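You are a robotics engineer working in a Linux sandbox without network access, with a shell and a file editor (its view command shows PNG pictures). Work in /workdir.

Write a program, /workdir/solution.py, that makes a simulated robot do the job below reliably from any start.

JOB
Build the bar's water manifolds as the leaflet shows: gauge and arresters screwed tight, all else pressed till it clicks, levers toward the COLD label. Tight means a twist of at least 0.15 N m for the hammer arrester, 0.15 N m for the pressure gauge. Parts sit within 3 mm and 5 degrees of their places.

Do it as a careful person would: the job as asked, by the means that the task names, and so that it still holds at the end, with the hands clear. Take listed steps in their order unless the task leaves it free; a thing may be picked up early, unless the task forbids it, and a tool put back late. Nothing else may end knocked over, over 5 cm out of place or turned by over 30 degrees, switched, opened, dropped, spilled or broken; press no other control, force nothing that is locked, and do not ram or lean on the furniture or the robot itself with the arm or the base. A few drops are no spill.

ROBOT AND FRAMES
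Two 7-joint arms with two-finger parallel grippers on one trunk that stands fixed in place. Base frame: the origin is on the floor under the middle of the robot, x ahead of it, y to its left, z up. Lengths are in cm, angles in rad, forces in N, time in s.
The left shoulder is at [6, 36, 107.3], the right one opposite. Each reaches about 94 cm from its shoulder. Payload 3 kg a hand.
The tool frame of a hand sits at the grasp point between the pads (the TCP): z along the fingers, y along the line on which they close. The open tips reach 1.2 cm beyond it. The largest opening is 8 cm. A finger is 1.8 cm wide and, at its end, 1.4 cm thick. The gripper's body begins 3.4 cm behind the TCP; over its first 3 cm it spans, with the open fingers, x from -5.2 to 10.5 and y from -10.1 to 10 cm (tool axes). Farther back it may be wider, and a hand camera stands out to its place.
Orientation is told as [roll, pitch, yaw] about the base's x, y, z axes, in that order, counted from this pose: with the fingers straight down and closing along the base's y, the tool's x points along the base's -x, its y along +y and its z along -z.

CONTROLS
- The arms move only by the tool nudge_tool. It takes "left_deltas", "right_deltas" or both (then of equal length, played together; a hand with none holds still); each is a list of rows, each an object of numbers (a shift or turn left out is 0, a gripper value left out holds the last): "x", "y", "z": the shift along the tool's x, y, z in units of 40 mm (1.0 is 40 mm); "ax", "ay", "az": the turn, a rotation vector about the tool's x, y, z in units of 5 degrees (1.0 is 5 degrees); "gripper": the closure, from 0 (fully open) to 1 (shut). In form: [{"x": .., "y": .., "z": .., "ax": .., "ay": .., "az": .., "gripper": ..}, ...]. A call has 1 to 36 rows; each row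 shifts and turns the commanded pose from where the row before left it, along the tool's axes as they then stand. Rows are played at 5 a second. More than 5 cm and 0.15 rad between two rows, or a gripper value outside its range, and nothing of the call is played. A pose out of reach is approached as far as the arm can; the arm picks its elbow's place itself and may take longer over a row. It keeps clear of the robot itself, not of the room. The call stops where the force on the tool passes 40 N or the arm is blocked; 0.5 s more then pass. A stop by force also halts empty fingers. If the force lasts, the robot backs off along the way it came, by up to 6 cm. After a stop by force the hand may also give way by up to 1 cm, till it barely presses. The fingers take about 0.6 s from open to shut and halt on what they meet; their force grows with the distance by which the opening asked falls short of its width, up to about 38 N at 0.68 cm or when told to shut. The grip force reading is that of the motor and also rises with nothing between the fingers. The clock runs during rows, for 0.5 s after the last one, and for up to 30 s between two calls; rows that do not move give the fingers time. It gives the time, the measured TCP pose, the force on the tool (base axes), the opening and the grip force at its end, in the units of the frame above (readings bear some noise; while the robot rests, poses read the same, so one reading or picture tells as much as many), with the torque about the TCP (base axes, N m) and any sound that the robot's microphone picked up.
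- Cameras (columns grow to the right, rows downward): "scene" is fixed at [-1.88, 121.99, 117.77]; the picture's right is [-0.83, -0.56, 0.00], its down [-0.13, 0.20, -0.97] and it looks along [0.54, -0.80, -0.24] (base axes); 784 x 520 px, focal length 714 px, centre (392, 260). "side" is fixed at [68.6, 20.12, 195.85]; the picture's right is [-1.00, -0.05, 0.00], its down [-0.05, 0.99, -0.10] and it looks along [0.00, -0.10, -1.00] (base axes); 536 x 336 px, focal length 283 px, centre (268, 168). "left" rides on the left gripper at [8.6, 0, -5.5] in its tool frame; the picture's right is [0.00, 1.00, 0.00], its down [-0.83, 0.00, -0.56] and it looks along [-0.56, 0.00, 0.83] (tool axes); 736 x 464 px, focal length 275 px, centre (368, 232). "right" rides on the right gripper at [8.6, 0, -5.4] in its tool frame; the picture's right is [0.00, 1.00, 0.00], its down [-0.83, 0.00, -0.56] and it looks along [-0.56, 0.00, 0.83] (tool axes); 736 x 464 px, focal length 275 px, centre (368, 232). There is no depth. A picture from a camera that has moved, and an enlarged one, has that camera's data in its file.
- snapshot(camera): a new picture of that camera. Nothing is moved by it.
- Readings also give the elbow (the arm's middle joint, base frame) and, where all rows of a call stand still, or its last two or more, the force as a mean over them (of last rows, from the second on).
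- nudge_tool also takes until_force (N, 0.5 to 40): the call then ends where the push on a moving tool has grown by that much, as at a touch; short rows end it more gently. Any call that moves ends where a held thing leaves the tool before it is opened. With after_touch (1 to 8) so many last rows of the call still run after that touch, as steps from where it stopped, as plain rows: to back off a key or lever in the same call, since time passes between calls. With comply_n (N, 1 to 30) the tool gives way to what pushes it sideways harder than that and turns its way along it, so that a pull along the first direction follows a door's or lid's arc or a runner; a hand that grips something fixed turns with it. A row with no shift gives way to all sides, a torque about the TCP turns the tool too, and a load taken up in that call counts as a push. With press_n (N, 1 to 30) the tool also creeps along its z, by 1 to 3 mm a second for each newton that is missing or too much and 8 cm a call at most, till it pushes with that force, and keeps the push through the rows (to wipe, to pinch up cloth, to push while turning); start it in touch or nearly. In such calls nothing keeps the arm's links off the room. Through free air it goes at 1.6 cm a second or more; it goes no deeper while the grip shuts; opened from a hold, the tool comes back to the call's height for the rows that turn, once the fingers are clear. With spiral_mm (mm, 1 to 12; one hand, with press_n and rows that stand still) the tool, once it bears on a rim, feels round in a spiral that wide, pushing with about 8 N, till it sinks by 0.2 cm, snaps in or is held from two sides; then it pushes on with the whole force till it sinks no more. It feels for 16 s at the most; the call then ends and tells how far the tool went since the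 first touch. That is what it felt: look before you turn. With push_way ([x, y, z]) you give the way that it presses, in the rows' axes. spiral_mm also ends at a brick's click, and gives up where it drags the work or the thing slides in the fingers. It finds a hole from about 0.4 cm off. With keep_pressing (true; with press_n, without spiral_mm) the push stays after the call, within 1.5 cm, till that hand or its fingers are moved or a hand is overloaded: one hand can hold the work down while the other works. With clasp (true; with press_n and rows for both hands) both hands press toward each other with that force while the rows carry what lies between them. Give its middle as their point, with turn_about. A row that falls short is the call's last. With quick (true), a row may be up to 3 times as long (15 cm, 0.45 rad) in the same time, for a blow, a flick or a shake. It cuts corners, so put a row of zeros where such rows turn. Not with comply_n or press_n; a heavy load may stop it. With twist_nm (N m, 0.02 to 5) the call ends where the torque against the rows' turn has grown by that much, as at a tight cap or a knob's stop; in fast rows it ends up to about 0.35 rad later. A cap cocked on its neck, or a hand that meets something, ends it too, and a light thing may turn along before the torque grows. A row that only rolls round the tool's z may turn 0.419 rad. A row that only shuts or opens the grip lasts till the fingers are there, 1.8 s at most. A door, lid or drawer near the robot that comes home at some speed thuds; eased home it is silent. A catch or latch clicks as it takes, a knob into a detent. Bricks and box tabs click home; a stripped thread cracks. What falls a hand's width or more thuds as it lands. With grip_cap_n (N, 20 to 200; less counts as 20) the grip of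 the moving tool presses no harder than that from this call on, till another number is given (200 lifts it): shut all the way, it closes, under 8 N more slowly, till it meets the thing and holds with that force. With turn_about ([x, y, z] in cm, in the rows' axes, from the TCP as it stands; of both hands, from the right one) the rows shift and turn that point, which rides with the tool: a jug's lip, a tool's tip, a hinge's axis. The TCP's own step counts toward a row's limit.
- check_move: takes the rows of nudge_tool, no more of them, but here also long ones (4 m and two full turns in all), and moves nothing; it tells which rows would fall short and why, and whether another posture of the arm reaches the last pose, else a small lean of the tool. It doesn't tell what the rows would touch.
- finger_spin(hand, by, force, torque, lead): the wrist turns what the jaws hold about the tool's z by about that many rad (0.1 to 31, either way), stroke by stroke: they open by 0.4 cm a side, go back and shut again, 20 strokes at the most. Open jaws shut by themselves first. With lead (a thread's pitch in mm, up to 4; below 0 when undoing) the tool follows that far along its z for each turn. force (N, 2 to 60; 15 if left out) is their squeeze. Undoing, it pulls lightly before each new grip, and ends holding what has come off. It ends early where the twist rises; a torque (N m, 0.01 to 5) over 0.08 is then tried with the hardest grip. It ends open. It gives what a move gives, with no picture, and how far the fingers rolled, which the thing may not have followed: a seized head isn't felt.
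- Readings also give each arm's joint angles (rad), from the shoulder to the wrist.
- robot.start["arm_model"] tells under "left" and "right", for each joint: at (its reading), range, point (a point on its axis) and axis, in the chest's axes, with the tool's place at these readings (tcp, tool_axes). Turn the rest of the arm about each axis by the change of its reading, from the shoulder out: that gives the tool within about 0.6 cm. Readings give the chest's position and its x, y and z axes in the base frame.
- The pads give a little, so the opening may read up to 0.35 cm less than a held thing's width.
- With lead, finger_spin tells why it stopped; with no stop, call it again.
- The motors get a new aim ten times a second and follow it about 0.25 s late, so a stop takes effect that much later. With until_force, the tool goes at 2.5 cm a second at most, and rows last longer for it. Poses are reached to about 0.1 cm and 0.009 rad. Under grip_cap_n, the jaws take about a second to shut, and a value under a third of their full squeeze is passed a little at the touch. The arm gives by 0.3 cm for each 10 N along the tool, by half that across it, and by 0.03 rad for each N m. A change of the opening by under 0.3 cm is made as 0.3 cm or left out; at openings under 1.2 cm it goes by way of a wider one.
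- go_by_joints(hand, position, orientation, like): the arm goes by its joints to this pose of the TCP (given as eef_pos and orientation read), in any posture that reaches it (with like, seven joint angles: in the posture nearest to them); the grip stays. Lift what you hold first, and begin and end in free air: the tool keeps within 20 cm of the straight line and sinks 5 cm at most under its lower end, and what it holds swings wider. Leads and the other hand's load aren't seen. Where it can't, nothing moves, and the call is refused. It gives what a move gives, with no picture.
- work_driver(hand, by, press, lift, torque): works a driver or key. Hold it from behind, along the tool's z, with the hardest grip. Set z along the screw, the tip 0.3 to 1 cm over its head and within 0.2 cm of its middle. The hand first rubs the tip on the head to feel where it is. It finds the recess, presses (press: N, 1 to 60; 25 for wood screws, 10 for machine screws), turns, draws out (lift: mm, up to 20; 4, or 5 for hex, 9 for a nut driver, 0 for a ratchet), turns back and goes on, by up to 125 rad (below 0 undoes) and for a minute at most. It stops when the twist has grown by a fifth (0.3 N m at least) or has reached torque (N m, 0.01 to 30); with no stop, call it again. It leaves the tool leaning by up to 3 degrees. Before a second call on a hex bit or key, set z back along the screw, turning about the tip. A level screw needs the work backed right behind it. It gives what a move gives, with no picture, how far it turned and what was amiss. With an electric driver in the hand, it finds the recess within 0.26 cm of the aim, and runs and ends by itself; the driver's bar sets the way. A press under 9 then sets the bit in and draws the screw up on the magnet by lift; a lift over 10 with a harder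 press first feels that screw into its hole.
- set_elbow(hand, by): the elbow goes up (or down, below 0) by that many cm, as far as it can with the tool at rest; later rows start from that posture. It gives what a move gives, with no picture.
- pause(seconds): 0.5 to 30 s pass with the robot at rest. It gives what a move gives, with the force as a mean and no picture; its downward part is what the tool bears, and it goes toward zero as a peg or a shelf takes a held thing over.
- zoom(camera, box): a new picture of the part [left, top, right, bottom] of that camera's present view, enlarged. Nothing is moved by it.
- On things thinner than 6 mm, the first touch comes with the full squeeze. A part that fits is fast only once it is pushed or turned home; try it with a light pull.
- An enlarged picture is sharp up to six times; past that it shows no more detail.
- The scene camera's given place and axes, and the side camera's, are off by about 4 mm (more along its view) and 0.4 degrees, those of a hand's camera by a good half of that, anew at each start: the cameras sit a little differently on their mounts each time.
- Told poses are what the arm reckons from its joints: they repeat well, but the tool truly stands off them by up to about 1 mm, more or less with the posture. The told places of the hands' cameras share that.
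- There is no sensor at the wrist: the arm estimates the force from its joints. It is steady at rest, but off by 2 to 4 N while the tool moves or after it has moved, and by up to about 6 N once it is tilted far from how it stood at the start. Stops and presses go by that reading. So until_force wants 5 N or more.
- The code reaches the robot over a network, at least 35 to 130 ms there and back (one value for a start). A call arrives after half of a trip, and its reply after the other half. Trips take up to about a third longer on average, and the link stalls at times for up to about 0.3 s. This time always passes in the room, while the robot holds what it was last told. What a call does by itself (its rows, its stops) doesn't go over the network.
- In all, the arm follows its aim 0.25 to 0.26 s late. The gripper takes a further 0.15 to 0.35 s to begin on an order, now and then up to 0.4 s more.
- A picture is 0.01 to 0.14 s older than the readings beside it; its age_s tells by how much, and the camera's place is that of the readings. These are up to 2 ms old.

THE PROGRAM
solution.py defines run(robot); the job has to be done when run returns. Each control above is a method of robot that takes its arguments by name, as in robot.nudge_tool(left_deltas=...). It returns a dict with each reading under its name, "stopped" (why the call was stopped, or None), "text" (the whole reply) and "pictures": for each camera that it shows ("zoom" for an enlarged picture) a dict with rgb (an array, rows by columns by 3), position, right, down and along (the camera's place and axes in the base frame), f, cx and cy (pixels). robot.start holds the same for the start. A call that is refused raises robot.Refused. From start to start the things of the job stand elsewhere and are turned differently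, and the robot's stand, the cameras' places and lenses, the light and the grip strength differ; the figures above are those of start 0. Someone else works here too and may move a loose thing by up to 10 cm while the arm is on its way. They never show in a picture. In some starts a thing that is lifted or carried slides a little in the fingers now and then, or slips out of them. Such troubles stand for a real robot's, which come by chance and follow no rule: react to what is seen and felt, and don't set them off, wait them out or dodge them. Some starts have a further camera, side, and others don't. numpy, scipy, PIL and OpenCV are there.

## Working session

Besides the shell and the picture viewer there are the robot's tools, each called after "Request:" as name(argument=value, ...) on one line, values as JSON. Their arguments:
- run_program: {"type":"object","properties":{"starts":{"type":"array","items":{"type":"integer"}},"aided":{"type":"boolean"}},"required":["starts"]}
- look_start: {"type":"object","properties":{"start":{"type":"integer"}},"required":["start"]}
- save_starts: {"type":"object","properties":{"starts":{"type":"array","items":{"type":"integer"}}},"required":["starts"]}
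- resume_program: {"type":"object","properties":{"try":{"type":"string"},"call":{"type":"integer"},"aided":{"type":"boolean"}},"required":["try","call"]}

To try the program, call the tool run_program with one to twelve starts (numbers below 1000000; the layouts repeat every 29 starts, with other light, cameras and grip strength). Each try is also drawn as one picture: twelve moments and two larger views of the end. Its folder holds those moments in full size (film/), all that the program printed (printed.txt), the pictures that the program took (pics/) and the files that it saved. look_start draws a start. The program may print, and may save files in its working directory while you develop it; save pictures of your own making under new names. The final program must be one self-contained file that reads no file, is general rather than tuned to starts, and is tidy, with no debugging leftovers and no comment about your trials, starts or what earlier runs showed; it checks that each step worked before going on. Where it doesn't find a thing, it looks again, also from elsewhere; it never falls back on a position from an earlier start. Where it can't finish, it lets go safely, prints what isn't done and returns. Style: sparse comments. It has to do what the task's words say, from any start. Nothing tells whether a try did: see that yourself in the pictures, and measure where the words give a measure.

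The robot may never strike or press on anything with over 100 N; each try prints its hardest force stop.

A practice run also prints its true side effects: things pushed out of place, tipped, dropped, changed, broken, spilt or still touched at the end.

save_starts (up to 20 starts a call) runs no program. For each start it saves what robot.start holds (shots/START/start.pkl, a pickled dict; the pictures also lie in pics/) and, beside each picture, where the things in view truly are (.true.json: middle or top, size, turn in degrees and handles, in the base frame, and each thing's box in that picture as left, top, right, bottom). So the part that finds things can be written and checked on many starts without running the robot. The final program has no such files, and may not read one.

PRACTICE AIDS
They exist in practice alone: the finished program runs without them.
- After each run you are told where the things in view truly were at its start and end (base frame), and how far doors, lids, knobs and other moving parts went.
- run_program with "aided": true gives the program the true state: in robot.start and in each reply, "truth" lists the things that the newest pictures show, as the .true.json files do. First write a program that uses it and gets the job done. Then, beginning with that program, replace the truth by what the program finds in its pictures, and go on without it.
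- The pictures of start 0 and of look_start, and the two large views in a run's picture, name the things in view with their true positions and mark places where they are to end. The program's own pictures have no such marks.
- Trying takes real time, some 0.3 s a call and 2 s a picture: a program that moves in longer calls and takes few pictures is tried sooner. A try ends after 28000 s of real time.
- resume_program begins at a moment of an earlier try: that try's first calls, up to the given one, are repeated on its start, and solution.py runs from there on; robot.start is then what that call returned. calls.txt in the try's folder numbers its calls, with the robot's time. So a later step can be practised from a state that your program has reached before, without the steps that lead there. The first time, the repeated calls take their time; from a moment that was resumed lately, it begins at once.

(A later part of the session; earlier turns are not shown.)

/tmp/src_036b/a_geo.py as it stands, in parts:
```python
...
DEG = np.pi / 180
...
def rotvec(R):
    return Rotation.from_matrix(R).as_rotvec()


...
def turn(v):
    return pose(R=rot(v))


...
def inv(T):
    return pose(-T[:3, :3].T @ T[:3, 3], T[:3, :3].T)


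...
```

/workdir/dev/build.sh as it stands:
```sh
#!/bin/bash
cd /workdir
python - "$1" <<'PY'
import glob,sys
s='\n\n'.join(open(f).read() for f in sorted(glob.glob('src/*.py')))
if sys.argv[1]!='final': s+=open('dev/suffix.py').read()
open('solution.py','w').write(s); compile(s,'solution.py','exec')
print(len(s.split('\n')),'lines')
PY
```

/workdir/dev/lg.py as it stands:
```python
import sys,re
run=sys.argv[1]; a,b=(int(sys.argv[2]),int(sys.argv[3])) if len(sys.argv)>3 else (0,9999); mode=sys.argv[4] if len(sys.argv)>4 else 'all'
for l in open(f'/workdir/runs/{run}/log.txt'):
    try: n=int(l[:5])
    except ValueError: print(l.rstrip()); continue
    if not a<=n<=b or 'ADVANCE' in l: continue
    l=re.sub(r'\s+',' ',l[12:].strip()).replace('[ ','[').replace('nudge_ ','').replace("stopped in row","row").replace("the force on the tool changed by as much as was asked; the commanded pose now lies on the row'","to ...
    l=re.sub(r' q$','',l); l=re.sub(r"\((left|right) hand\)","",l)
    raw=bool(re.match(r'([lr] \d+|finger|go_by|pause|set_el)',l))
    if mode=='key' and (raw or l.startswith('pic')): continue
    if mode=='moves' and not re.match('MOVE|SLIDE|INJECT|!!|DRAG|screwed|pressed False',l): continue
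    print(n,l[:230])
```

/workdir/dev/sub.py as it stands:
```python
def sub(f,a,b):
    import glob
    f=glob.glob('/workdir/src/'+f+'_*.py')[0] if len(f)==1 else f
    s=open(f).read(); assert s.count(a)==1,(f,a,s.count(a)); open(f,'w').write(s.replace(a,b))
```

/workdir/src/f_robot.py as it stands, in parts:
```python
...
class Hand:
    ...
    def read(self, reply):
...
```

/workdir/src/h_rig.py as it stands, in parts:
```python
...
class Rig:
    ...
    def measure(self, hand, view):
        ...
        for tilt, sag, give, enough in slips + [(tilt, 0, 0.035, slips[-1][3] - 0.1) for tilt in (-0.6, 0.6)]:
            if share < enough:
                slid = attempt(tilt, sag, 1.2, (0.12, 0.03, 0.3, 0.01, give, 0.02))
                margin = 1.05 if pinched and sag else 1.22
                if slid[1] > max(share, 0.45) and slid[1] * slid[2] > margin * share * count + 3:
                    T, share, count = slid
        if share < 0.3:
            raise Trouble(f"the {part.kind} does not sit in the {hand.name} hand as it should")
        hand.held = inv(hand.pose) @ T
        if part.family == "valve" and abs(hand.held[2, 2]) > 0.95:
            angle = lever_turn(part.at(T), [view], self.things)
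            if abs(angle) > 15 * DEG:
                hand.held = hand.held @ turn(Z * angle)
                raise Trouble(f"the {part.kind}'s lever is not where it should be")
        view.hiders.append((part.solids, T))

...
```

```bash
cd /workdir && python dev/lg.py 042_start76 100 123 all | cut -c1-190; echo; python dev/lg.py 042_start78 305 314 all | cut -c1-170; echo; python dev/lg.py 042_start79 31 56 all | cut -c1-230
```

```text
100 pic 25 left
100 locate board [1.06] [65.89 -4.91 76.13] moved [0.26 0.38 0. ] 2.2 TRUE [0.03 -0.01 0.05] tilt 0/0
100 MOVE right gauge [67.2 -53.03 76.25] -> [60.13 7.05 80.4 ] lean 0>0 skew 0 cost 0.0
101 l 20 [62.23, 63.96, 107.01] F [-0.1, -0.3, -0.7] w 7.99 q [-0.03 0.27 -0.48 1.75 0.14 1.16 -0.55]
102 r 23 [67.31, -52.99, 81.87] F [-0.9, 1.3, -1.5] w 7.99 q [-0.45 0.63 0.19 1.87 -0.18 0.65 -2.58]
103 pic 26 right
103 locate gauge [1.11] [67.16 -52.94 76.25] moved [-0.03 0.09 0. ] 0.0 TRUE none
104 r 4 [67.21, -53.12, 80.94] F [-0.6, 1.3, -0.3] w 6.01
105 r 9 {uf: 9} [67.28, -52.99, 76.95] F [-0.2, 1.3, -1.2] w 6.01 q [-0.44 0.73 0.17 1.85 -0.21 0.58 -2.56]
106 r 1 [67.28, -52.97, 76.94] F [-0.2, 0.8, -1.4] w 4.58
107 r 1 [67.23, -52.97, 77.63] F [-0.1, 0.1, -2.6] w 4.58
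108 r 1 [67.23, -53.0, 78.44] F [-0.1, 0.3, -1.9] w 4.65
109 r 32 [60.04, 7.02, 86.2] F [-0.8, 1.3, -0.8] w 4.42 q [0.39 0.71 0.34 1.62 -0.29 0.85 -1.67]
110 pic 27 right
110 !! the gauge does not sit in the right hand as it should
111 r 21 [56.16, -30.26, 78.65] F [-2.2, 0.3, 3.7] w 4.4 q [-0.13 0.44 0.21 2.35 -0.26 0.36 -2.05]
112 pic 28 right
112 in hand 0.06x101 0.38x101 0.37x100 0.09x106 0.14x119 0.46x115 [-0.11 0.08 1.14] [-0.43 -7.18 -0.1 ] TRUE none
112 locate arrester [0.0, 1.17, 0.38, 0.37] [51.52 -35.78 75.28] moved [-5.15 4.95 0. ] 4.2 TRUE [37.8 -8.11 0.02] tilt 90/90
113 r 2 [56.06, -30.11, 79.35] F [-0.5, 0.3, -1.1] w 4.4
114 pic 29 right
114 in hand 0.50x116 0.48x117 0.43x118 0.29x132 0.44x115 [0. 0.01 0. ] [-0.19 -0.17 -0.17] TRUE none
115 r 4 {uf: 10} [56.14, -30.07, 78.63] F [-1.1, 0.5, 0.3] w 4.4
116 r 7 {uf: 5} [56.14, -30.07, 78.63] F [-1.3, 0.5, 0.8] w 4.4 q STOP row 3 : touchs line, as far along as t
116 lower: height 0.58
117 r 1 [56.14, -30.07, 78.63] F [-1.1, 0.6, 0.7] w 5.89
118 r 3 [56.11, -30.12, 83.14] F [-0.1, 0.3, -1.0] w 5.89
118 MOVE right gauge [56.11 -30.14 76.25] -> [60.13 7.05 80.4 ] lean 0>0 skew 0 cost 0.0
119 r 18 [56.06, -30.18, 81.96] F [0.1, 0.2, -0.5] w 7.99 q [0.26 0.34 -0.13 2.38 0.12 0.42 -0.23]
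120 pic 30 right
120 locate gauge [1.09] [55.57 -29.02 76.25] moved [-0.54 1.12 0. ] 0.0 TRUE none
120 !! the gauge has been moved
120 MOVE right gauge [55.57 -29.02 76.25] -> [60.13 7.05 80.4 ] lean 0>0 skew 0 cost 0.0
121 r 6 [55.56, -29.07, 81.87] F [-0.4, 0.3, -0.7] w 7.99
122 pic 31 right
122 locate gauge [1.15] [55.51 -29.04 76.25] moved [-0.06 -0.02 0. ] 0.0 TRUE none
123 r 4 [55.41, -29.04, 81.0] F [0.2, 0.9, -0.1] w 6.01

305 l 1 [69.75, 9.32, 85.84] F [-0.7, -0.5, 0.6] w 4.01
306 l 4 [69.83, 9.26, 91.0] F [-0.3, -0.4, -0.7] w 4.01
306 MOVE left cold valve [74.02 45.97 75.18] -> [65.76 40.14 77.05] lean 24>66 skew 0 cost 4.6
307 l 17 [70.83, 45.43, 80.39] F [-1.0, -0.4, 0.6] w 7.99 q [0.03 0.67 -0.13 2.05 0.3 0.02 -0.09]
308 pic 50 left
308 locate cold valve [1.17] [74.13 46.02 75.18] moved [0.11 0.04 0. ] 0.4 TRUE [-0.11 -0.09 0. ] tilt 90/90
309 l 4 [71.05, 45.51, 79.65] F [-0.6, -0.3, 1.0] w 4.01
310 l 9 {uf: 9} [71.01, 45.46, 76.09] F [-2.4, -0.2, 9.1] w 3.98 q [0. 0.78 -0.1 2. 0.29 -0.04 -0.1 ]
310 !! the fingers did not get down beside the cold valve
311 l 1 [71.01, 45.46, 76.08] F [-0.8, -0.5, 1.5] w 5.51
312 l 3 [71.03, 45.48, 80.17] F [-1.0, -0.4, 0.1] w 5.51
312 MOVE left cold valve [74.13 46.02 75.18] -> [71.76 42.14 77.05] lean 36>54 skew 0 cost 5.1
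313 l 29 [71.01, 45.5, 80.78] F [-1.3, 0.1, 1.0] w 7.99 q [0.32 0.83 -0.67 1.97 -1.05 -0.39 -1.77]
314 pic 51 left
314 locate cold valve [1.2] [74.06 46.05 75.18] moved [-0.07 0.03 0. ] 0.5 TRUE [-0.05 -0.12 0. ] tilt 90/90

31 pic 14 left
31 find gauge [0.99, 0.0, 0.57] [[51.8, -13.7, 76.2]]
31 find arrester [1.13, 1.13, 0.43, 0.41, 0.48] [[65.0, -26.6, 75.3], [62.8, -12.0, 75.3]]
31 find cold valve [1.04, 1.04, 1.06, 0.53, 0.59, 0.41] [[87.1, 44.1, 75.2], [68.2, 39.4, 75.2], [60.2, 50.5, 75.2]]
31 find hot valve [1.1, 1.09, 1.14, 0.61, 0.6, 0.56] [[69.2, 53.7, 75.2], [57.9, 32.6, 75.2], [63.4, 40.5, 75.2]]
31 mounts [(array([-0.17, 0.11, 0.22]), array([0.11, -0.19, 0.11])), (array([0.25, 0.04, -0.24]), array([-0.02, -0.24, 0.15]))]
31 MOVE left hot manifold [84.99 13.28 75.8 ] -> [69.2 61.51 75.8 ] lean 30>30 skew 0 cost 10.8
32 l 36 [88.37, 15.72, 84.18] F [0.9, 2.1, -0.4] w 8.01 q [0.01 1.13 0.37 1.1 -0.82 0.54 -2.4 ]
33 l 2 [88.41, 15.76, 81.35] F [0.9, 2.6, -0.1] w 8.01
34 pic 15 left
34 locate hot manifold [1.19] [85.06 13.22 75.8 ] moved [0.07 -0.06 0. ] 0.1 TRUE [-0.08 0.09 0. ] tilt 90/90
35 l 4 [88.44, 15.64, 80.32] F [-0.2, 3.1, -0.1] w 3.03
36 l 9 {uf: 9} [88.46, 15.55, 76.27] F [-0.4, 3.1, -0.3] w 3.03 q [0.05 1.32 0.33 0.94 -0.83 0.49 -2.4 ]
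37 l 1 [88.46, 15.55, 76.25] F [0.6, 3.1, -0.3] w 1.53
38 l 1 [88.42, 15.56, 76.96] F [-0.6, 2.6, -3.1] w 1.53
39 l 1 [88.4, 15.57, 77.81] F [-1.2, 0.5, -2.6] w 1.53
40 l 28 [63.98, 67.62, 78.15] F [-0.1, 1.7, -1.1] w 1.53 q [-0.27 0.74 -0.2 1.84 -0.81 0.49 -1.27]
41 pic 16 left
41 in hand 0.30x212 0.81x234 [-0.27 -0.02 -0.06] [0.04 19.08 -0.28] TRUE [0.04 0.05 -0.04] tilt 71/71
42 l 6 [63.63, 67.81, 77.87] F [0.6, 1.7, -0.9] w 1.5
43 pic 17 left
43 in hand 0.28x248 0.73x306 [-0.09 -0.01 -0.06] [3.64 10.83 0.01] TRUE [-0. 0.06 0.08] tilt 79/79
44 l 3 [63.68, 67.83, 77.67] F [-0.4, 0.4, -3.9] w 1.53
45 pic 18 left
45 in hand 0.25x296 0.75x275 [-0.08 0.01 -0.05] [4.23 7.53 0.12] TRUE [0.06 0.12 0.08] tilt 82/82
46 l 3 [63.61, 68.03, 77.69] F [-0.6, 1.7, -2.1] w 1.53
47 pic 19 left
47 in hand 0.28x271 0.71x259 [-0.09 0.02 -0.06] [3.97 9.67 -0.75] TRUE [0.07 0.13 0.07] tilt 80/80
47 locate cold valve [0.0, 0.76, 0.53, 0.59] LOST [87.1 44.13 75.18] moved [0. 0. 0.] 0.0 TRUE [-2.36 17.74 0. ] tilt 90/90
47 !! the hot manifold does not come to rest above its place
48 l 3 [63.65, 68.01, 77.56] F [0.2, 2.1, -4.6] w 1.53
49 pic 20 left
49 in hand 0.25x270 0.74x280 [-0.1 0.02 -0.07] [1.31 12.12 -0.82] TRUE [0.05 0.13 0.03] tilt 78/78
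49 !! the hot manifold can't go there as things now stand
50 l 34 [63.83, 61.34, 82.07] F [-0.7, 2.0, -3.1] w 1.53 q [-0.85 0.89 0.24 1.55 0.8 1.32 0.73]
51 pic 21 left
51 in hand 0.85x283 [-0.01 -0. 0. ] [0.3 0.88 -0.17] TRUE [-0.07 0.17 0.06] tilt 2/1
52 l 4 {uf: 10} [63.83, 61.4, 81.1] F [1.4, 2.1, -3.9] w 1.53
53 l 7 {uf: 5} [63.87, 61.28, 80.52] F [0.1, 2.3, -3.0] w 1.53 q STOP row 6 : touchs line, as far along as th
53 lower: height 0.02
54 l 1 [63.88, 61.28, 80.54] F [0.2, 2.3, 0.0] w 3.03
55 l 3 [63.85, 61.3, 84.97] F [1.0, 1.8, -2.1] w 3.03
56 l 36 [80.81, 47.08, 90.77] F [0.4, 1.4, -0.4] w 8.01 q [-0.67 0.76 0.56 1.7 -0.2 0.35 -2.43]
```

```bash
cd /workdir && python - <<'E'
exec(open('/workdir/dev/sub.py').read())
sub('h','''        hand.held = inv(hand.pose) @ T
        if part.family == "valve" and abs(hand.held[2, 2]) > 0.95:
''','''        twist = rotvec((inv(hand.pose @ hand.held) @ T)[:3, :3])[2]
        if part.family == "valve" and plumb and abs(twist) < 2.5 * DEG:
            T = T @ turn(-Z * twist)  # So small a twist is within the picture's noise.
        hand.held = inv(hand.pose) @ T
        if part.family == "valve" and abs(hand.held[2, 2]) > 0.95:
''')
E
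dev/build.sh; python dev/t_meas.py valve '042_start7[0-2]' | tail -5
```

```text
2164 lines
valve 43 share 0.79 min 0.58 [-0.01 -0.    0.02] [0.08 0.06 0.06]
```

Request:
run_program(starts=[80,81,82,83,84,85,86,87,88,89,90,91], aided=true)

```text
start 80: the program ran to its end; ended at 1355 s after 536 calls; force stops 0; side effects: none; picture: runs/043_start80/film.png
truly, at the start (base frame, cm): manifold board middle [65.9, 3.2, 75.3], turned -91.0 degrees; hot manifold middle [91.0, 42.0, 75.8], turned 130.0 degrees; hot valve middle [54.1, 44.8, 75.1], turned 66.0 degrees; pipe stub middle [75.8, -23.9, 79.0], turned -87.0 degrees; hot valve middle [47.4, 26.2, 75.1], turned -58.0 degrees; pipe stub middle [70.1, -30.2, 79.0], turned -87.0 degrees; hot valve middle [86.6, 25.5, 75.1], turned 28.0 degrees; pipe stub middle [76.4, -35.9, 79.0], turned -87.0 degrees; hammer arrester middle [92.8, -19.6, 75.3], turned 147.0 degrees; cold manifold middle [53.5, 5.0, 77.3], turned -90.0 degrees; cold valve middle [47.4, 11.8, 75.1], turned 1.0 degrees; pipe stub middle [69.8, -24.2, 79.0], turned -87.0 degrees; cold valve middle [56.3, 28.8, 75.1], turned -175.0 degrees; pipe stub middle [76.1, -29.9, 79.0], turned -87.0 degrees; cold valve middle [65.6, 42.2, 75.1], turned -36.0 degrees; pipe stub middle [70.4, -36.2, 79.0], turned -87.0 degrees
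truly, at the end (base frame, cm): manifold board middle [62.0, 3.3, 75.3], turned -91.0 degrees; hot manifold middle [65.9, 0.0, 79.1], turned -91.0 degrees; hot valve middle [65.4, 3.2, 83.4], turned -91.0 degrees; pipe stub middle [65.9, -2.3, 88.6], turned -91.0 degrees; hot valve middle [65.5, 8.7, 83.4], turned -92.0 degrees; pipe stub middle [66.0, 3.2, 88.6], turned -91.0 degrees; hot valve middle [65.3, -2.3, 83.4], turned -91.0 degrees; pipe stub middle [66.2, 8.7, 88.6], turned -65.0 degrees; hammer arrester middle [65.8, -9.0, 84.5], turned -45.0 degrees; cold manifold middle [58.0, 3.4, 79.1], turned -91.0 degrees; cold valve middle [57.3, -2.1, 83.4], turned -92.0 degrees; pipe stub middle [58.1, 8.9, 88.6], turned -92.0 degrees; cold valve middle [57.4, 3.4, 83.4], turned -90.0 degrees; pipe stub middle [57.9, -2.1, 88.6], turned -91.0 degrees; cold valve middle [57.5, 8.9, 83.4], turned -91.0 degrees; pipe stub middle [58.0, 3.4, 88.6], turned -91.0 degrees
97: the hot manifold slipped out of the left hand
318: the hot valve slipped out of the left hand
506: the hot stub slipped out of the right hand
534: Both manifolds are built.
calls 534 clock 1355 real 1134 cpu 55

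start 81: the program ran to its end; ended at 1356 s after 566 calls; force stops 0; side effects: none; picture: runs/043_start81/film.png
truly, at the start (base frame, cm): manifold board middle [67.4, 7.3, 75.3], turned -96.0 degrees; hot manifold middle [76.2, 49.7, 75.8], turned 112.0 degrees; hot valve middle [85.2, 17.3, 75.1], turned -63.0 degrees; pipe stub middle [80.2, -17.5, 79.0], turned -100.0 degrees; hot valve middle [86.9, 42.1, 75.1], turned -46.0 degrees; pipe stub middle [73.3, -22.4, 79.0], turned -100.0 degrees; hot valve middle [63.9, 56.9, 75.1], turned 78.0 degrees; pipe stub middle [78.3, -29.3, 79.0], turned -100.0 degrees; hammer arrester middle [60.8, -31.8, 75.3], turned 1.0 degrees; cold manifold middle [51.6, 12.2, 77.3], turned -97.0 degrees; cold valve middle [54.1, 47.8, 75.1], turned -115.0 degrees; pipe stub middle [74.3, -16.5, 79.0], turned -100.0 degrees; cold valve middle [68.4, 34.5, 75.1], turned 59.0 degrees; pipe stub middle [79.3, -23.4, 79.0], turned -100.0 degrees; cold valve middle [57.6, 38.4, 75.1], turned 76.0 degrees; pipe stub middle [72.3, -28.3, 79.0], turned -100.0 degrees
truly, at the end (base frame, cm): manifold board middle [57.3, 7.7, 75.3], turned -91.0 degrees; hot manifold middle [61.3, 4.4, 79.1], turned -91.0 degrees; hot valve middle [60.6, 2.2, 83.4], turned -92.0 degrees; pipe stub middle [61.2, 2.2, 88.6], turned -106.0 degrees; hot valve middle [60.7, 7.7, 83.4], turned -91.0 degrees; pipe stub middle [61.3, 7.7, 88.6], turned -106.0 degrees; hot valve middle [60.8, 13.2, 83.4], turned -90.0 degrees; pipe stub middle [61.4, 13.1, 88.6], turned -106.0 degrees; hammer arrester middle [61.1, -4.6, 84.5], turned -47.0 degrees; cold manifold middle [53.3, 7.8, 79.1], turned -91.0 degrees; cold valve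 middle [52.8, 13.3, 83.4], turned -91.0 degrees; pipe stub middle [53.2, 2.3, 88.6], turned -106.0 degrees; cold valve middle [52.7, 7.8, 83.4], turned -92.0 degrees; pipe stub middle [53.4, 13.3, 88.6], turned -106.0 degrees; cold valve middle [52.6, 2.3, 83.4], turned -91.0 degrees; pipe stub middle [53.3, 7.8, 88.6], turned -106.0 degrees
564: Both manifolds are built.
calls 564 clock 1355 real 1152 cpu 47

start 82: the program ran to its end; ended at 1982 s after 1098 calls; force stops 0; side effects: none; picture: runs/043_start82/film.png
truly, at the start (base frame, cm): manifold board middle [67.6, -2.5, 75.3], turned -85.0 degrees; hot manifold middle [85.1, 40.5, 75.8], turned -98.0 degrees; hot valve middle [54.3, 45.9, 75.1], turned 107.0 degrees; pipe stub middle [78.3, -26.9, 79.0], turned -71.0 degrees; hot valve middle [53.0, 25.4, 75.1], turned -109.0 degrees; pipe stub middle [74.5, -34.5, 79.0], turned -71.0 degrees; hot valve middle [71.6, 43.8, 75.1], turned -65.0 degrees; pipe stub middle [82.1, -38.3, 79.0], turned -71.0 degrees; hammer arrester middle [51.1, -33.6, 75.3], turned 3.0 degrees; cold manifold middle [52.6, -0.3, 77.3], turned -86.0 degrees; cold valve middle [62.0, 32.9, 75.1], turned -56.0 degrees; pipe stub middle [72.6, -28.8, 79.0], turned -71.0 degrees; cold valve middle [48.8, 19.7, 75.1], turned 57.0 degrees; pipe stub middle [80.2, -32.6, 79.0], turned -71.0 degrees; cold valve middle [77.0, 24.0, 75.1], turned -87.0 degrees; pipe stub middle [76.4, -40.2, 79.0], turned -71.0 degrees
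truly, at the end (base frame, cm): manifold board middle [67.6, -2.5, 75.3], turned -86.0 degrees; hot manifold middle [71.8, -5.5, 79.1], turned -86.0 degrees; hot valve middle [70.6, 3.2, 83.4], turned -86.0 degrees; pipe stub middle [78.3, -26.9, 79.0], turned -71.0 degrees; hot valve middle [71.3, -7.8, 83.4], turned -85.0 degrees; pipe stub middle [74.5, -34.5, 79.0], turned -71.0 degrees; hot valve middle [70.9, -2.3, 83.4], turned -86.0 degrees; pipe stub middle [82.1, -38.3, 79.0], turned -71.0 degrees; hammer arrester middle [72.4, -14.4, 84.5], turned -71.0 degrees; cold manifold middle [63.6, -2.8, 79.1], turned -86.0 degrees; cold valve middle [62.6, 2.6, 83.4], turned -84.0 degrees; pipe stub middle [72.6, -28.8, 79.0], turned -71.0 degrees; cold valve middle [58.2, 24.2, 75.1], turned 46.0 degrees; pipe stub middle [80.2, -32.6, 79.0], turned -71.0 degrees; cold valve middle [86.3, 35.4, 75.1], turned 30.0 degrees; pipe stub middle [76.4, -40.2, 79.0], turned -71.0 degrees
164: the cold valve slipped out of the left hand
318: the cold valve slipped out of the left hand
1096: Not done: 2 x cold valve not fitted; 3 x cold stub not fitted; 3 x hot stub not fitted
calls 1096 clock 1982 real 1587 cpu 178

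start 83: the program ran to its end; ended at 1213 s after 458 calls; force stops 0; side effects: none; picture: runs/043_start83/film.png
truly, at the start (base frame, cm): manifold board middle [66.2, 12.4, 75.3], turned -90.0 degrees; hot manifold middle [79.0, 43.8, 75.8], turned -152.0 degrees; hot valve middle [86.2, 14.6, 75.1], turned -138.0 degrees; pipe stub middle [75.1, -12.2, 79.0], turned -80.0 degrees; hot valve middle [47.8, 18.3, 75.1], turned -15.0 degrees; pipe stub middle [70.3, -19.1, 79.0], turned -80.0 degrees; hot valve middle [55.5, 36.4, 75.1], turned 148.0 degrees; pipe stub middle [77.2, -24.0, 79.0], turned -80.0 degrees; hammer arrester middle [68.5, -39.4, 75.3], turned -20.0 degrees; cold manifold middle [53.9, 10.8, 77.3], turned -91.0 degrees; cold valve middle [85.4, 27.0, 75.1], turned -53.0 degrees; pipe stub middle [69.2, -13.2, 79.0], turned -80.0 degrees; cold valve middle [56.7, 43.1, 75.1], turned -36.0 degrees; pipe stub middle [76.2, -18.1, 79.0], turned -80.0 degrees; cold valve middle [59.6, 58.9, 75.1], turned -40.0 degrees; pipe stub middle [71.3, -25.0, 79.0], turned -80.0 degrees
truly, at the end (base frame, cm): manifold board middle [52.8, 11.1, 75.3], turned -84.0 degrees; hot manifold middle [57.1, 8.2, 79.1], turned -84.0 degrees; hot valve middle [56.7, 5.9, 83.4], turned -83.0 degrees; pipe stub middle [56.3, 16.9, 88.6], turned -84.0 degrees; hot valve middle [55.6, 16.9, 83.4], turned -85.0 degrees; pipe stub middle [57.3, 6.0, 88.6], turned -85.0 degrees; hot valve middle [56.2, 11.4, 83.4], turned -84.0 degrees; pipe stub middle [56.8, 11.5, 88.6], turned -84.0 degrees; hammer arrester middle [58.0, -0.7, 84.5], turned -52.0 degrees; cold manifold middle [48.8, 10.7, 79.1], turned -84.0 degrees; cold valve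 middle [48.8, 5.1, 83.4], turned -84.0 degrees; pipe stub middle [49.4, 5.2, 88.6], turned -84.0 degrees; cold valve middle [47.7, 16.0, 83.4], turned -82.0 degrees; pipe stub middle [48.8, 10.7, 88.6], turned -84.0 degrees; cold valve middle [48.2, 10.6, 83.4], turned -84.0 degrees; pipe stub middle [48.3, 16.1, 88.6], turned -84.0 degrees
456: Both manifolds are built.
calls 456 clock 1213 real 1007 cpu 42

start 84: the program ran to its end; ended at 1356 s after 539 calls; force stops 0; side effects: none; picture: runs/043_start84/film.png
truly, at the start (base frame, cm): manifold board middle [74.8, 14.8, 75.3], turned -96.0 degrees; hot manifold middle [89.5, 44.3, 75.8], turned -6.0 degrees; hot valve middle [76.1, 56.8, 75.1], turned 6.0 degrees; pipe stub middle [74.0, -9.8, 79.0], turned -79.0 degrees; hot valve middle [59.5, 47.6, 75.1], turned -64.0 degrees; pipe stub middle [69.2, -16.8, 79.0], turned -79.0 degrees; hot valve middle [65.2, 62.2, 75.1], turned -108.0 degrees; pipe stub middle [76.3, -21.6, 79.0], turned -79.0 degrees; hammer arrester middle [57.1, -21.1, 75.3], turned -156.0 degrees; cold manifold middle [54.4, 25.2, 77.3], turned 74.0 degrees; cold valve middle [66.4, 55.2, 75.1], turned -93.0 degrees; pipe stub middle [68.1, -10.9, 79.0], turned -79.0 degrees; cold valve middle [57.8, 57.1, 75.1], turned 3.0 degrees; pipe stub middle [75.1, -15.7, 79.0], turned -79.0 degrees; cold valve middle [67.1, 38.1, 75.1], turned -76.0 degrees; pipe stub middle [70.4, -22.7, 79.0], turned -79.0 degrees
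truly, at the end (base frame, cm): manifold board middle [55.4, 10.1, 75.3], turned -103.0 degrees; hot manifold middle [58.6, 6.1, 79.1], turned -103.0 degrees; hot valve middle [57.5, 4.0, 83.4], turned -102.0 degrees; pipe stub middle [60.5, 14.6, 88.6], turned -73.0 degrees; hot valve middle [58.7, 9.4, 83.4], turned -102.0 degrees; pipe stub middle [58.1, 3.9, 88.6], turned -72.0 degrees; hot valve middle [59.9, 14.7, 83.4], turned -101.0 degrees; pipe stub middle [59.3, 9.3, 88.6], turned -73.0 degrees; hammer arrester middle [48.9, -0.9, 84.5], turned 67.0 degrees; cold manifold middle [51.5, 11.0, 79.1], turned -102.0 degrees; cold valve middle [49.7, 5.8, 83.4], turned -103.0 degrees; pipe stub middle [52.7, 16.4, 88.6], turned -57.0 degrees; cold valve middle [50.9, 11.1, 83.4], turned -102.0 degrees; pipe stub middle [51.5, 11.0, 88.6], turned -73.0 degrees; cold valve middle [52.1, 16.5, 83.4], turned -104.0 degrees; pipe stub middle [50.3, 5.6, 88.6], turned -72.0 degrees
49: the cold manifold has to go the other way round
73: the hot manifold has been moved
75: the hot manifold has been moved
311: the hot valve slipped out of the left hand
356: the hot valve slipped out of the left hand
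537: Both manifolds are built.
calls 537 clock 1356 real 1111 cpu 53

start 85: the program ran to its end; ended at 1387 s after 533 calls; force stops 0; side effects: none; picture: runs/043_start85/film.png
truly, at the start (base frame, cm): manifold board middle [70.0, -5.0, 75.3], turned -90.0 degrees; hot manifold middle [85.4, 28.3, 75.8], turned -15.0 degrees; hot valve middle [48.6, 8.0, 75.1], turned 80.0 degrees; pipe stub middle [77.2, -34.9, 79.0], turned -85.0 degrees; hot valve middle [55.4, 29.3, 75.1], turned 168.0 degrees; pipe stub middle [71.8, -41.4, 79.0], turned -85.0 degrees; hot valve middle [69.8, 27.5, 75.1], turned -6.0 degrees; pipe stub middle [78.3, -46.8, 79.0], turned -85.0 degrees; hammer arrester middle [54.4, -17.8, 75.3], turned 169.0 degrees; cold manifold middle [56.1, 3.4, 77.3], turned 92.0 degrees; cold valve middle [84.0, 5.2, 75.1], turned -89.0 degrees; pipe stub middle [71.2, -35.4, 79.0], turned -85.0 degrees; cold valve middle [71.6, 40.4, 75.1], turned -18.0 degrees; pipe stub middle [77.8, -40.8, 79.0], turned -85.0 degrees; cold valve middle [65.1, 18.6, 75.1], turned 5.0 degrees; pipe stub middle [72.3, -47.3, 79.0], turned -85.0 degrees
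truly, at the end (base frame, cm): manifold board middle [70.1, -5.4, 75.3], turned -91.0 degrees; hot manifold middle [74.0, -8.7, 79.1], turned -91.0 degrees; hot valve middle [73.3, -10.9, 83.4], turned -90.0 degrees; pipe stub middle [74.0, -10.9, 88.6], turned -91.0 degrees; hot valve middle [73.4, -5.4, 83.4], turned -90.0 degrees; pipe stub middle [74.1, -5.4, 88.6], turned -91.0 degrees; hot valve middle [73.5, 0.0, 83.4], turned -89.0 degrees; pipe stub middle [74.2, 0.0, 88.6], turned -91.0 degrees; hammer arrester middle [65.9, -17.5, 84.5], turned -60.0 degrees; cold manifold middle [66.1, -5.3, 79.1], turned -91.0 degrees; cold valve middle [65.5, 0.2, 83.4], turned -93.0 degrees; pipe stub middle [66.0, -10.8, 88.6], turned -91.0 degrees; cold valve middle [65.4, -5.3, 83.4], turned -90.0 degrees; pipe stub middle [66.1, -5.3, 88.6], turned -91.0 degrees; cold valve middle [65.3, -10.8, 83.4], turned -90.0 degrees; pipe stub middle [66.2, 0.2, 88.6], turned -91.0 degrees
65: the cold manifold has to go the other way round
337: the cold valve slipped out of the left hand
531: Both manifolds are built.
calls 531 clock 1386 real 1160 cpu 52

start 86: the program ran to its end; ended at 1352 s after 536 calls; force stops 0; side effects: none; picture: runs/043_start86/film.png
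truly, at the start (base frame, cm): manifold board middle [75.9, 2.8, 75.3], turned -87.0 degrees; hot manifold middle [68.5, 47.5, 75.8], turned 115.0 degrees; hot valve middle [52.4, 29.5, 75.1], turned 20.0 degrees; pipe stub middle [77.1, -21.9, 79.0], turned -90.0 degrees; hot valve middle [61.7, 29.1, 75.1], turned -107.0 degrees; pipe stub middle [71.1, -27.9, 79.0], turned -90.0 degrees; hot valve middle [76.5, 29.6, 75.1], turned 79.0 degrees; pipe stub middle [77.1, -33.9, 79.0], turned -90.0 degrees; hammer arrester middle [68.7, -43.2, 75.3], turned 147.0 degrees; cold manifold middle [50.9, 1.6, 77.3], turned -91.0 degrees; cold valve middle [59.3, 19.0, 75.1], turned -143.0 degrees; pipe stub middle [71.1, -21.9, 79.0], turned -90.0 degrees; cold valve middle [61.5, 10.5, 75.1], turned -63.0 degrees; pipe stub middle [77.1, -27.9, 79.0], turned -90.0 degrees; cold valve middle [54.8, 53.5, 75.1], turned -69.0 degrees; pipe stub middle [71.1, -33.9, 79.0], turned -90.0 degrees
truly, at the end (base frame, cm): manifold board middle [60.5, 4.4, 75.3], turned -92.0 degrees; hot manifold middle [64.4, 1.1, 79.1], turned -92.0 degrees; hot valve middle [64.1, 9.8, 83.4], turned -90.0 degrees; pipe stub middle [64.7, 9.8, 88.6], turned -92.0 degrees; hot valve middle [63.9, 4.3, 83.4], turned -91.0 degrees; pipe stub middle [64.4, -1.2, 88.6], turned -92.0 degrees; hot valve middle [63.7, -1.2, 83.4], turned -90.0 degrees; pipe stub middle [64.5, 4.3, 88.6], turned -92.0 degrees; hammer arrester middle [56.1, -7.6, 84.5], turned -57.0 degrees; cold manifold middle [56.5, 4.6, 79.1], turned -92.0 degrees; cold valve middle [55.9, 4.6, 83.4], turned -92.0 degrees; pipe stub middle [56.5, 4.6, 88.6], turned -92.0 degrees; cold valve middle [56.1, 10.1, 83.4], turned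 -92.0 degrees; pipe stub middle [56.7, 10.1, 88.6], turned -92.0 degrees; cold valve middle [55.7, -0.9, 83.4], turned -91.0 degrees; pipe stub middle [56.4, -0.9, 88.6], turned -62.0 degrees
534: Both manifolds are built.
calls 534 clock 1352 real 1106 cpu 49

start 87: the program ran to its end; ended at 1336 s after 521 calls; force stops 0; side effects: none; picture: runs/043_start87/film.png
truly, at the start (base frame, cm): manifold board middle [78.4, 3.1, 75.3], turned -87.0 degrees; hot manifold middle [94.2, 37.9, 75.8], turned -3.0 degrees; hot valve middle [60.2, 33.0, 75.1], turned -156.0 degrees; pipe stub middle [80.7, -24.0, 79.0], turned -115.0 degrees; hot valve middle [71.8, 28.6, 75.1], turned 70.0 degrees; pipe stub middle [72.7, -26.8, 79.0], turned -115.0 degrees; hot valve middle [80.0, 29.0, 75.1], turned -178.0 degrees; pipe stub middle [75.6, -34.8, 79.0], turned -115.0 degrees; hammer arrester middle [62.7, -17.4, 75.3], turned -77.0 degrees; cold manifold middle [61.9, 9.1, 77.3], turned 97.0 degrees; cold valve middle [79.7, 60.0, 75.1], turned -48.0 degrees; pipe stub middle [75.3, -21.4, 79.0], turned -115.0 degrees; cold valve middle [65.3, 43.4, 75.1], turned -98.0 degrees; pipe stub middle [78.1, -29.4, 79.0], turned -115.0 degrees; cold valve middle [90.1, 50.1, 75.1], turned 59.0 degrees; pipe stub middle [70.1, -32.2, 79.0], turned -115.0 degrees
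truly, at the end (base frame, cm): manifold board middle [64.9, 2.9, 75.3], turned -89.0 degrees; hot manifold middle [69.0, -0.3, 79.1], turned -88.0 degrees; hot valve middle [68.3, 2.9, 83.4], turned -88.0 degrees; pipe stub middle [68.9, 3.0, 88.6], turned -118.0 degrees; hot valve middle [68.4, -2.6, 83.4], turned -89.0 degrees; pipe stub middle [69.1, -2.5, 88.6], turned -119.0 degrees; hot valve middle [68.1, 8.4, 83.4], turned -88.0 degrees; pipe stub middle [68.8, 8.4, 88.6], turned -118.0 degrees; hammer arrester middle [69.3, -9.2, 84.5], turned 71.0 degrees; cold manifold middle [60.9, 2.8, 79.1], turned -88.0 degrees; cold valve middle [60.3, 2.8, 83.4], turned -90.0 degrees; pipe stub middle [60.9, 2.8, 88.6], turned -119.0 degrees; cold valve middle [60.1, 8.2, 83.4], turned -87.0 degrees; pipe stub middle [61.1, -2.7, 88.6], turned -119.0 degrees; cold valve middle [60.4, -2.7, 83.4], turned -89.0 degrees; pipe stub middle [60.8, 8.3, 88.6], turned -88.0 degrees
49: the cold manifold has to go the other way round
169: the arrester has been moved
519: Both manifolds are built.
calls 519 clock 1336 real 1123 cpu 48

start 88: the program ran to its end; ended at 1424 s after 583 calls; force stops 0; side effects: none; picture: runs/043_start88/film.png
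truly, at the start (base frame, cm): manifold board middle [68.2, 12.7, 75.3], turned -92.0 degrees; hot manifold middle [82.4, 44.5, 75.8], turned -3.0 degrees; hot valve middle [66.0, 46.0, 75.1], turned -22.0 degrees; pipe stub middle [84.6, -13.8, 79.0], turned -98.0 degrees; hot valve middle [47.2, 12.9, 75.1], turned 110.0 degrees; pipe stub middle [77.9, -18.9, 79.0], turned -98.0 degrees; hot valve middle [74.4, 58.0, 75.1], turned -9.0 degrees; pipe stub middle [83.0, -25.7, 79.0], turned -98.0 degrees; hammer arrester middle [68.8, -12.8, 75.3], turned 135.0 degrees; cold manifold middle [54.7, 13.6, 77.3], turned -91.0 degrees; cold valve middle [54.8, 35.7, 75.1], turned -19.0 degrees; pipe stub middle [78.7, -13.0, 79.0], turned -98.0 degrees; cold valve middle [83.0, 30.2, 75.1], turned -50.0 degrees; pipe stub middle [83.8, -19.7, 79.0], turned -98.0 degrees; cold valve middle [61.7, 56.6, 75.1], turned 0.0 degrees; pipe stub middle [77.1, -24.9, 79.0], turned -98.0 degrees
truly, at the end (base frame, cm): manifold board middle [54.3, 13.0, 75.3], turned -91.0 degrees; hot manifold middle [58.2, 9.6, 79.1], turned -91.0 degrees; hot valve middle [57.7, 12.9, 83.4], turned -92.0 degrees; pipe stub middle [58.5, 18.4, 88.6], turned -77.0 degrees; hot valve middle [57.8, 18.4, 83.4], turned -91.0 degrees; pipe stub middle [58.2, 7.4, 88.6], turned -91.0 degrees; hot valve middle [57.6, 7.4, 83.4], turned -91.0 degrees; pipe stub middle [58.3, 12.9, 88.6], turned 14.0 degrees; hammer arrester middle [50.0, 0.8, 84.5], turned -59.0 degrees; cold manifold middle [50.3, 13.0, 79.1], turned -91.0 degrees; cold valve middle [49.8, 18.6, 83.4], turned -92.0 degrees; pipe stub middle [50.3, 13.0, 88.6], turned -91.0 degrees; cold valve middle [49.6, 7.6, 83.4], turned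 -93.0 degrees; pipe stub middle [50.4, 18.5, 88.6], turned -91.0 degrees; cold valve middle [49.7, 13.0, 83.4], turned -91.0 degrees; pipe stub middle [50.2, 7.5, 88.6], turned -91.0 degrees
431: the hot stub slipped out of the right hand
485: the hot stub slipped out of the right hand
581: Both manifolds are built.
calls 581 clock 1424 real 1167 cpu 52

start 89: the program ran to its end; ended at 1211 s after 463 calls; force stops 0; side effects: none; picture: runs/043_start89/film.png
truly, at the start (base frame, cm): manifold board middle [67.7, -6.0, 75.3], turned -85.0 degrees; hot manifold middle [78.3, 35.0, 75.8], turned -129.0 degrees; hot valve middle [62.0, 19.1, 75.1], turned 62.0 degrees; pipe stub middle [72.1, -34.1, 79.0], turned -85.0 degrees; hot valve middle [84.3, 1.3, 75.1], turned -130.0 degrees; pipe stub middle [66.7, -40.7, 79.0], turned -85.0 degrees; hot valve middle [48.0, 19.7, 75.1], turned -168.0 degrees; pipe stub middle [73.2, -46.1, 79.0], turned -85.0 degrees; hammer arrester middle [50.1, -25.7, 75.3], turned -29.0 degrees; cold manifold middle [49.4, -5.4, 77.3], turned -92.0 degrees; cold valve middle [72.7, 19.8, 75.1], turned -90.0 degrees; pipe stub middle [66.1, -34.7, 79.0], turned -85.0 degrees; cold valve middle [52.9, 29.5, 75.1], turned -32.0 degrees; pipe stub middle [72.7, -40.1, 79.0], turned -85.0 degrees; cold valve middle [56.7, 37.6, 75.1], turned -76.0 degrees; pipe stub middle [67.2, -46.6, 79.0], turned -85.0 degrees
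truly, at the end (base frame, cm): manifold board middle [67.9, -6.1, 75.3], turned -86.0 degrees; hot manifold middle [72.1, -9.1, 79.1], turned -86.0 degrees; hot valve middle [71.7, -11.3, 83.4], turned -86.0 degrees; pipe stub middle [72.3, -11.3, 88.6], turned -86.0 degrees; hot valve middle [70.9, -0.4, 83.4], turned -86.0 degrees; pipe stub middle [71.5, -0.3, 88.6], turned -86.0 degrees; hot valve middle [71.3, -5.9, 83.4], turned -87.0 degrees; pipe stub middle [71.9, -5.8, 88.6], turned -86.0 degrees; hammer arrester middle [72.8, -18.0, 84.5], turned -54.0 degrees; cold manifold middle [63.9, -6.4, 79.1], turned -86.0 degrees; cold valve middle [63.7, -11.9, 83.4], turned -86.0 degrees; pipe stub middle [63.5, -0.9, 88.6], turned -86.0 degrees; cold valve middle [62.9, -1.0, 83.4], turned -84.0 degrees; pipe stub middle [64.3, -11.9, 88.6], turned -86.0 degrees; cold valve middle [63.3, -6.4, 83.4], turned -86.0 degrees; pipe stub middle [63.9, -6.4, 88.6], turned -86.0 degrees
294: something is in the way under the cold valve
461: Both manifolds are built.
calls 461 clock 1210 real 997 cpu 47

start 90: the program ran to its end; ended at 1285 s after 480 calls; force stops 0; side effects: none; picture: runs/043_start90/film.png
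truly, at the start (base frame, cm): manifold board middle [70.5, -5.7, 75.3], turned -88.0 degrees; hot manifold middle [86.0, 33.5, 75.8], turned -54.0 degrees; hot valve middle [85.8, -7.2, 75.1], turned 20.0 degrees; pipe stub middle [82.5, -33.4, 79.0], turned -70.0 degrees; hot valve middle [49.5, -6.6, 75.1], turned -41.0 degrees; pipe stub middle [78.9, -41.0, 79.0], turned -70.0 degrees; hot valve middle [61.4, 26.3, 75.1], turned 27.0 degrees; pipe stub middle [86.5, -44.7, 79.0], turned -70.0 degrees; hammer arrester middle [64.4, -34.3, 75.3], turned -49.0 degrees; cold manifold middle [56.3, -6.5, 77.3], turned -89.0 degrees; cold valve middle [50.9, 24.7, 75.1], turned 160.0 degrees; pipe stub middle [76.8, -35.4, 79.0], turned -70.0 degrees; cold valve middle [60.5, 17.5, 75.1], turned 81.0 degrees; pipe stub middle [84.5, -39.0, 79.0], turned -70.0 degrees; cold valve middle [53.6, 37.8, 75.1], turned 78.0 degrees; pipe stub middle [80.9, -46.7, 79.0], turned -70.0 degrees
truly, at the end (base frame, cm): manifold board middle [70.6, -6.1, 75.3], turned -89.0 degrees; hot manifold middle [74.6, -9.3, 79.1], turned -89.0 degrees; hot valve middle [73.9, -6.1, 83.4], turned -88.0 degrees; pipe stub middle [74.7, -11.5, 88.6], turned -74.0 degrees; hot valve middle [73.9, -0.5, 83.4], turned -88.0 degrees; pipe stub middle [74.6, -6.0, 88.6], turned -75.0 degrees; hot valve middle [74.0, -11.6, 83.4], turned -86.0 degrees; pipe stub middle [74.5, -0.5, 88.6], turned -74.0 degrees; hammer arrester middle [66.8, -18.3, 84.5], turned -88.0 degrees; cold manifold middle [66.6, -6.1, 79.1], turned -89.0 degrees; cold valve middle [66.0, -6.1, 83.4], turned -90.0 degrees; pipe stub middle [66.5, -0.6, 88.6], turned -75.0 degrees; cold valve middle [66.0, -11.7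, 83.4], turned -87.0 degrees; pipe stub middle [66.7, -6.1, 88.6], turned -74.0 degrees; cold valve middle [65.9, -0.7, 83.4], turned -88.0 degrees; pipe stub middle [66.7, -11.6, 88.6], turned -74.0 degrees
478: Both manifolds are built.
calls 478 clock 1285 real 1050 cpu 49

start 91: the program ran to its end; ended at 1581 s after 652 calls; force stops 0; side effects: none; picture: runs/043_start91/film.png
truly, at the start (base frame, cm): manifold board middle [69.8, 4.3, 75.3], turned -90.0 degrees; hot manifold middle [82.0, 44.4, 75.8], turned 92.0 degrees; hot valve middle [57.8, 28.0, 75.1], turned 50.0 degrees; pipe stub middle [81.7, -25.3, 79.0], turned -116.0 degrees; hot valve middle [66.4, 48.0, 75.1], turned 67.0 degrees; pipe stub middle [73.7, -28.1, 79.0], turned -116.0 degrees; hot valve middle [72.7, 37.0, 75.1], turned -97.0 degrees; pipe stub middle [76.5, -36.1, 79.0], turned -116.0 degrees; hammer arrester middle [50.0, -14.5, 75.3], turned -115.0 degrees; cold manifold middle [51.7, 7.5, 77.3], turned -100.0 degrees; cold valve middle [76.9, 28.2, 75.1], turned 83.0 degrees; pipe stub middle [76.3, -22.7, 79.0], turned -116.0 degrees; cold valve middle [52.0, 44.1, 75.1], turned 26.0 degrees; pipe stub middle [79.1, -30.7, 79.0], turned -116.0 degrees; cold valve middle [52.5, 35.8, 75.1], turned 75.0 degrees; pipe stub middle [71.1, -33.5, 79.0], turned -116.0 degrees
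truly, at the end (base frame, cm): manifold board middle [61.9, 2.5, 75.3], turned -87.0 degrees; hot manifold middle [66.1, -0.6, 79.1], turned -87.0 degrees; hot valve middle [65.6, -2.9, 83.4], turned -87.0 degrees; pipe stub middle [65.9, 2.7, 88.6], turned -118.0 degrees; hot valve middle [65.3, 2.6, 83.4], turned -87.0 degrees; pipe stub middle [65.7, 8.2, 88.6], turned -103.0 degrees; hot valve middle [65.1, 8.1, 83.4], turned -88.0 degrees; pipe stub middle [66.2, -2.8, 88.6], turned -127.0 degrees; hammer arrester middle [58.5, -9.9, 84.5], turned -71.0 degrees; cold manifold middle [57.9, 2.3, 79.1], turned -87.0 degrees; cold valve middle [57.3, 2.2, 83.4], turned -86.0 degrees; pipe stub middle [58.2, -3.2, 88.6], turned -117.0 degrees; cold valve middle [57.0, 7.8, 83.4], turned -88.0 degrees; pipe stub middle [57.6, 7.8, 88.6], turned -117.0 degrees; cold valve middle [57.6, -3.3, 83.4], turned -87.0 degrees; pipe stub middle [57.9, 2.3, 88.6], turned -117.0 degrees
256: the cold valve slipped out of the left hand
327: the cold valve slipped out of the left hand
381: the cold valve has to go the other way round
395: the cold valve slipped out of the left hand
541: the hot stub slipped out of the right hand
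650: Both manifolds are built.
calls 650 clock 1580 real 1299 cpu 74
```

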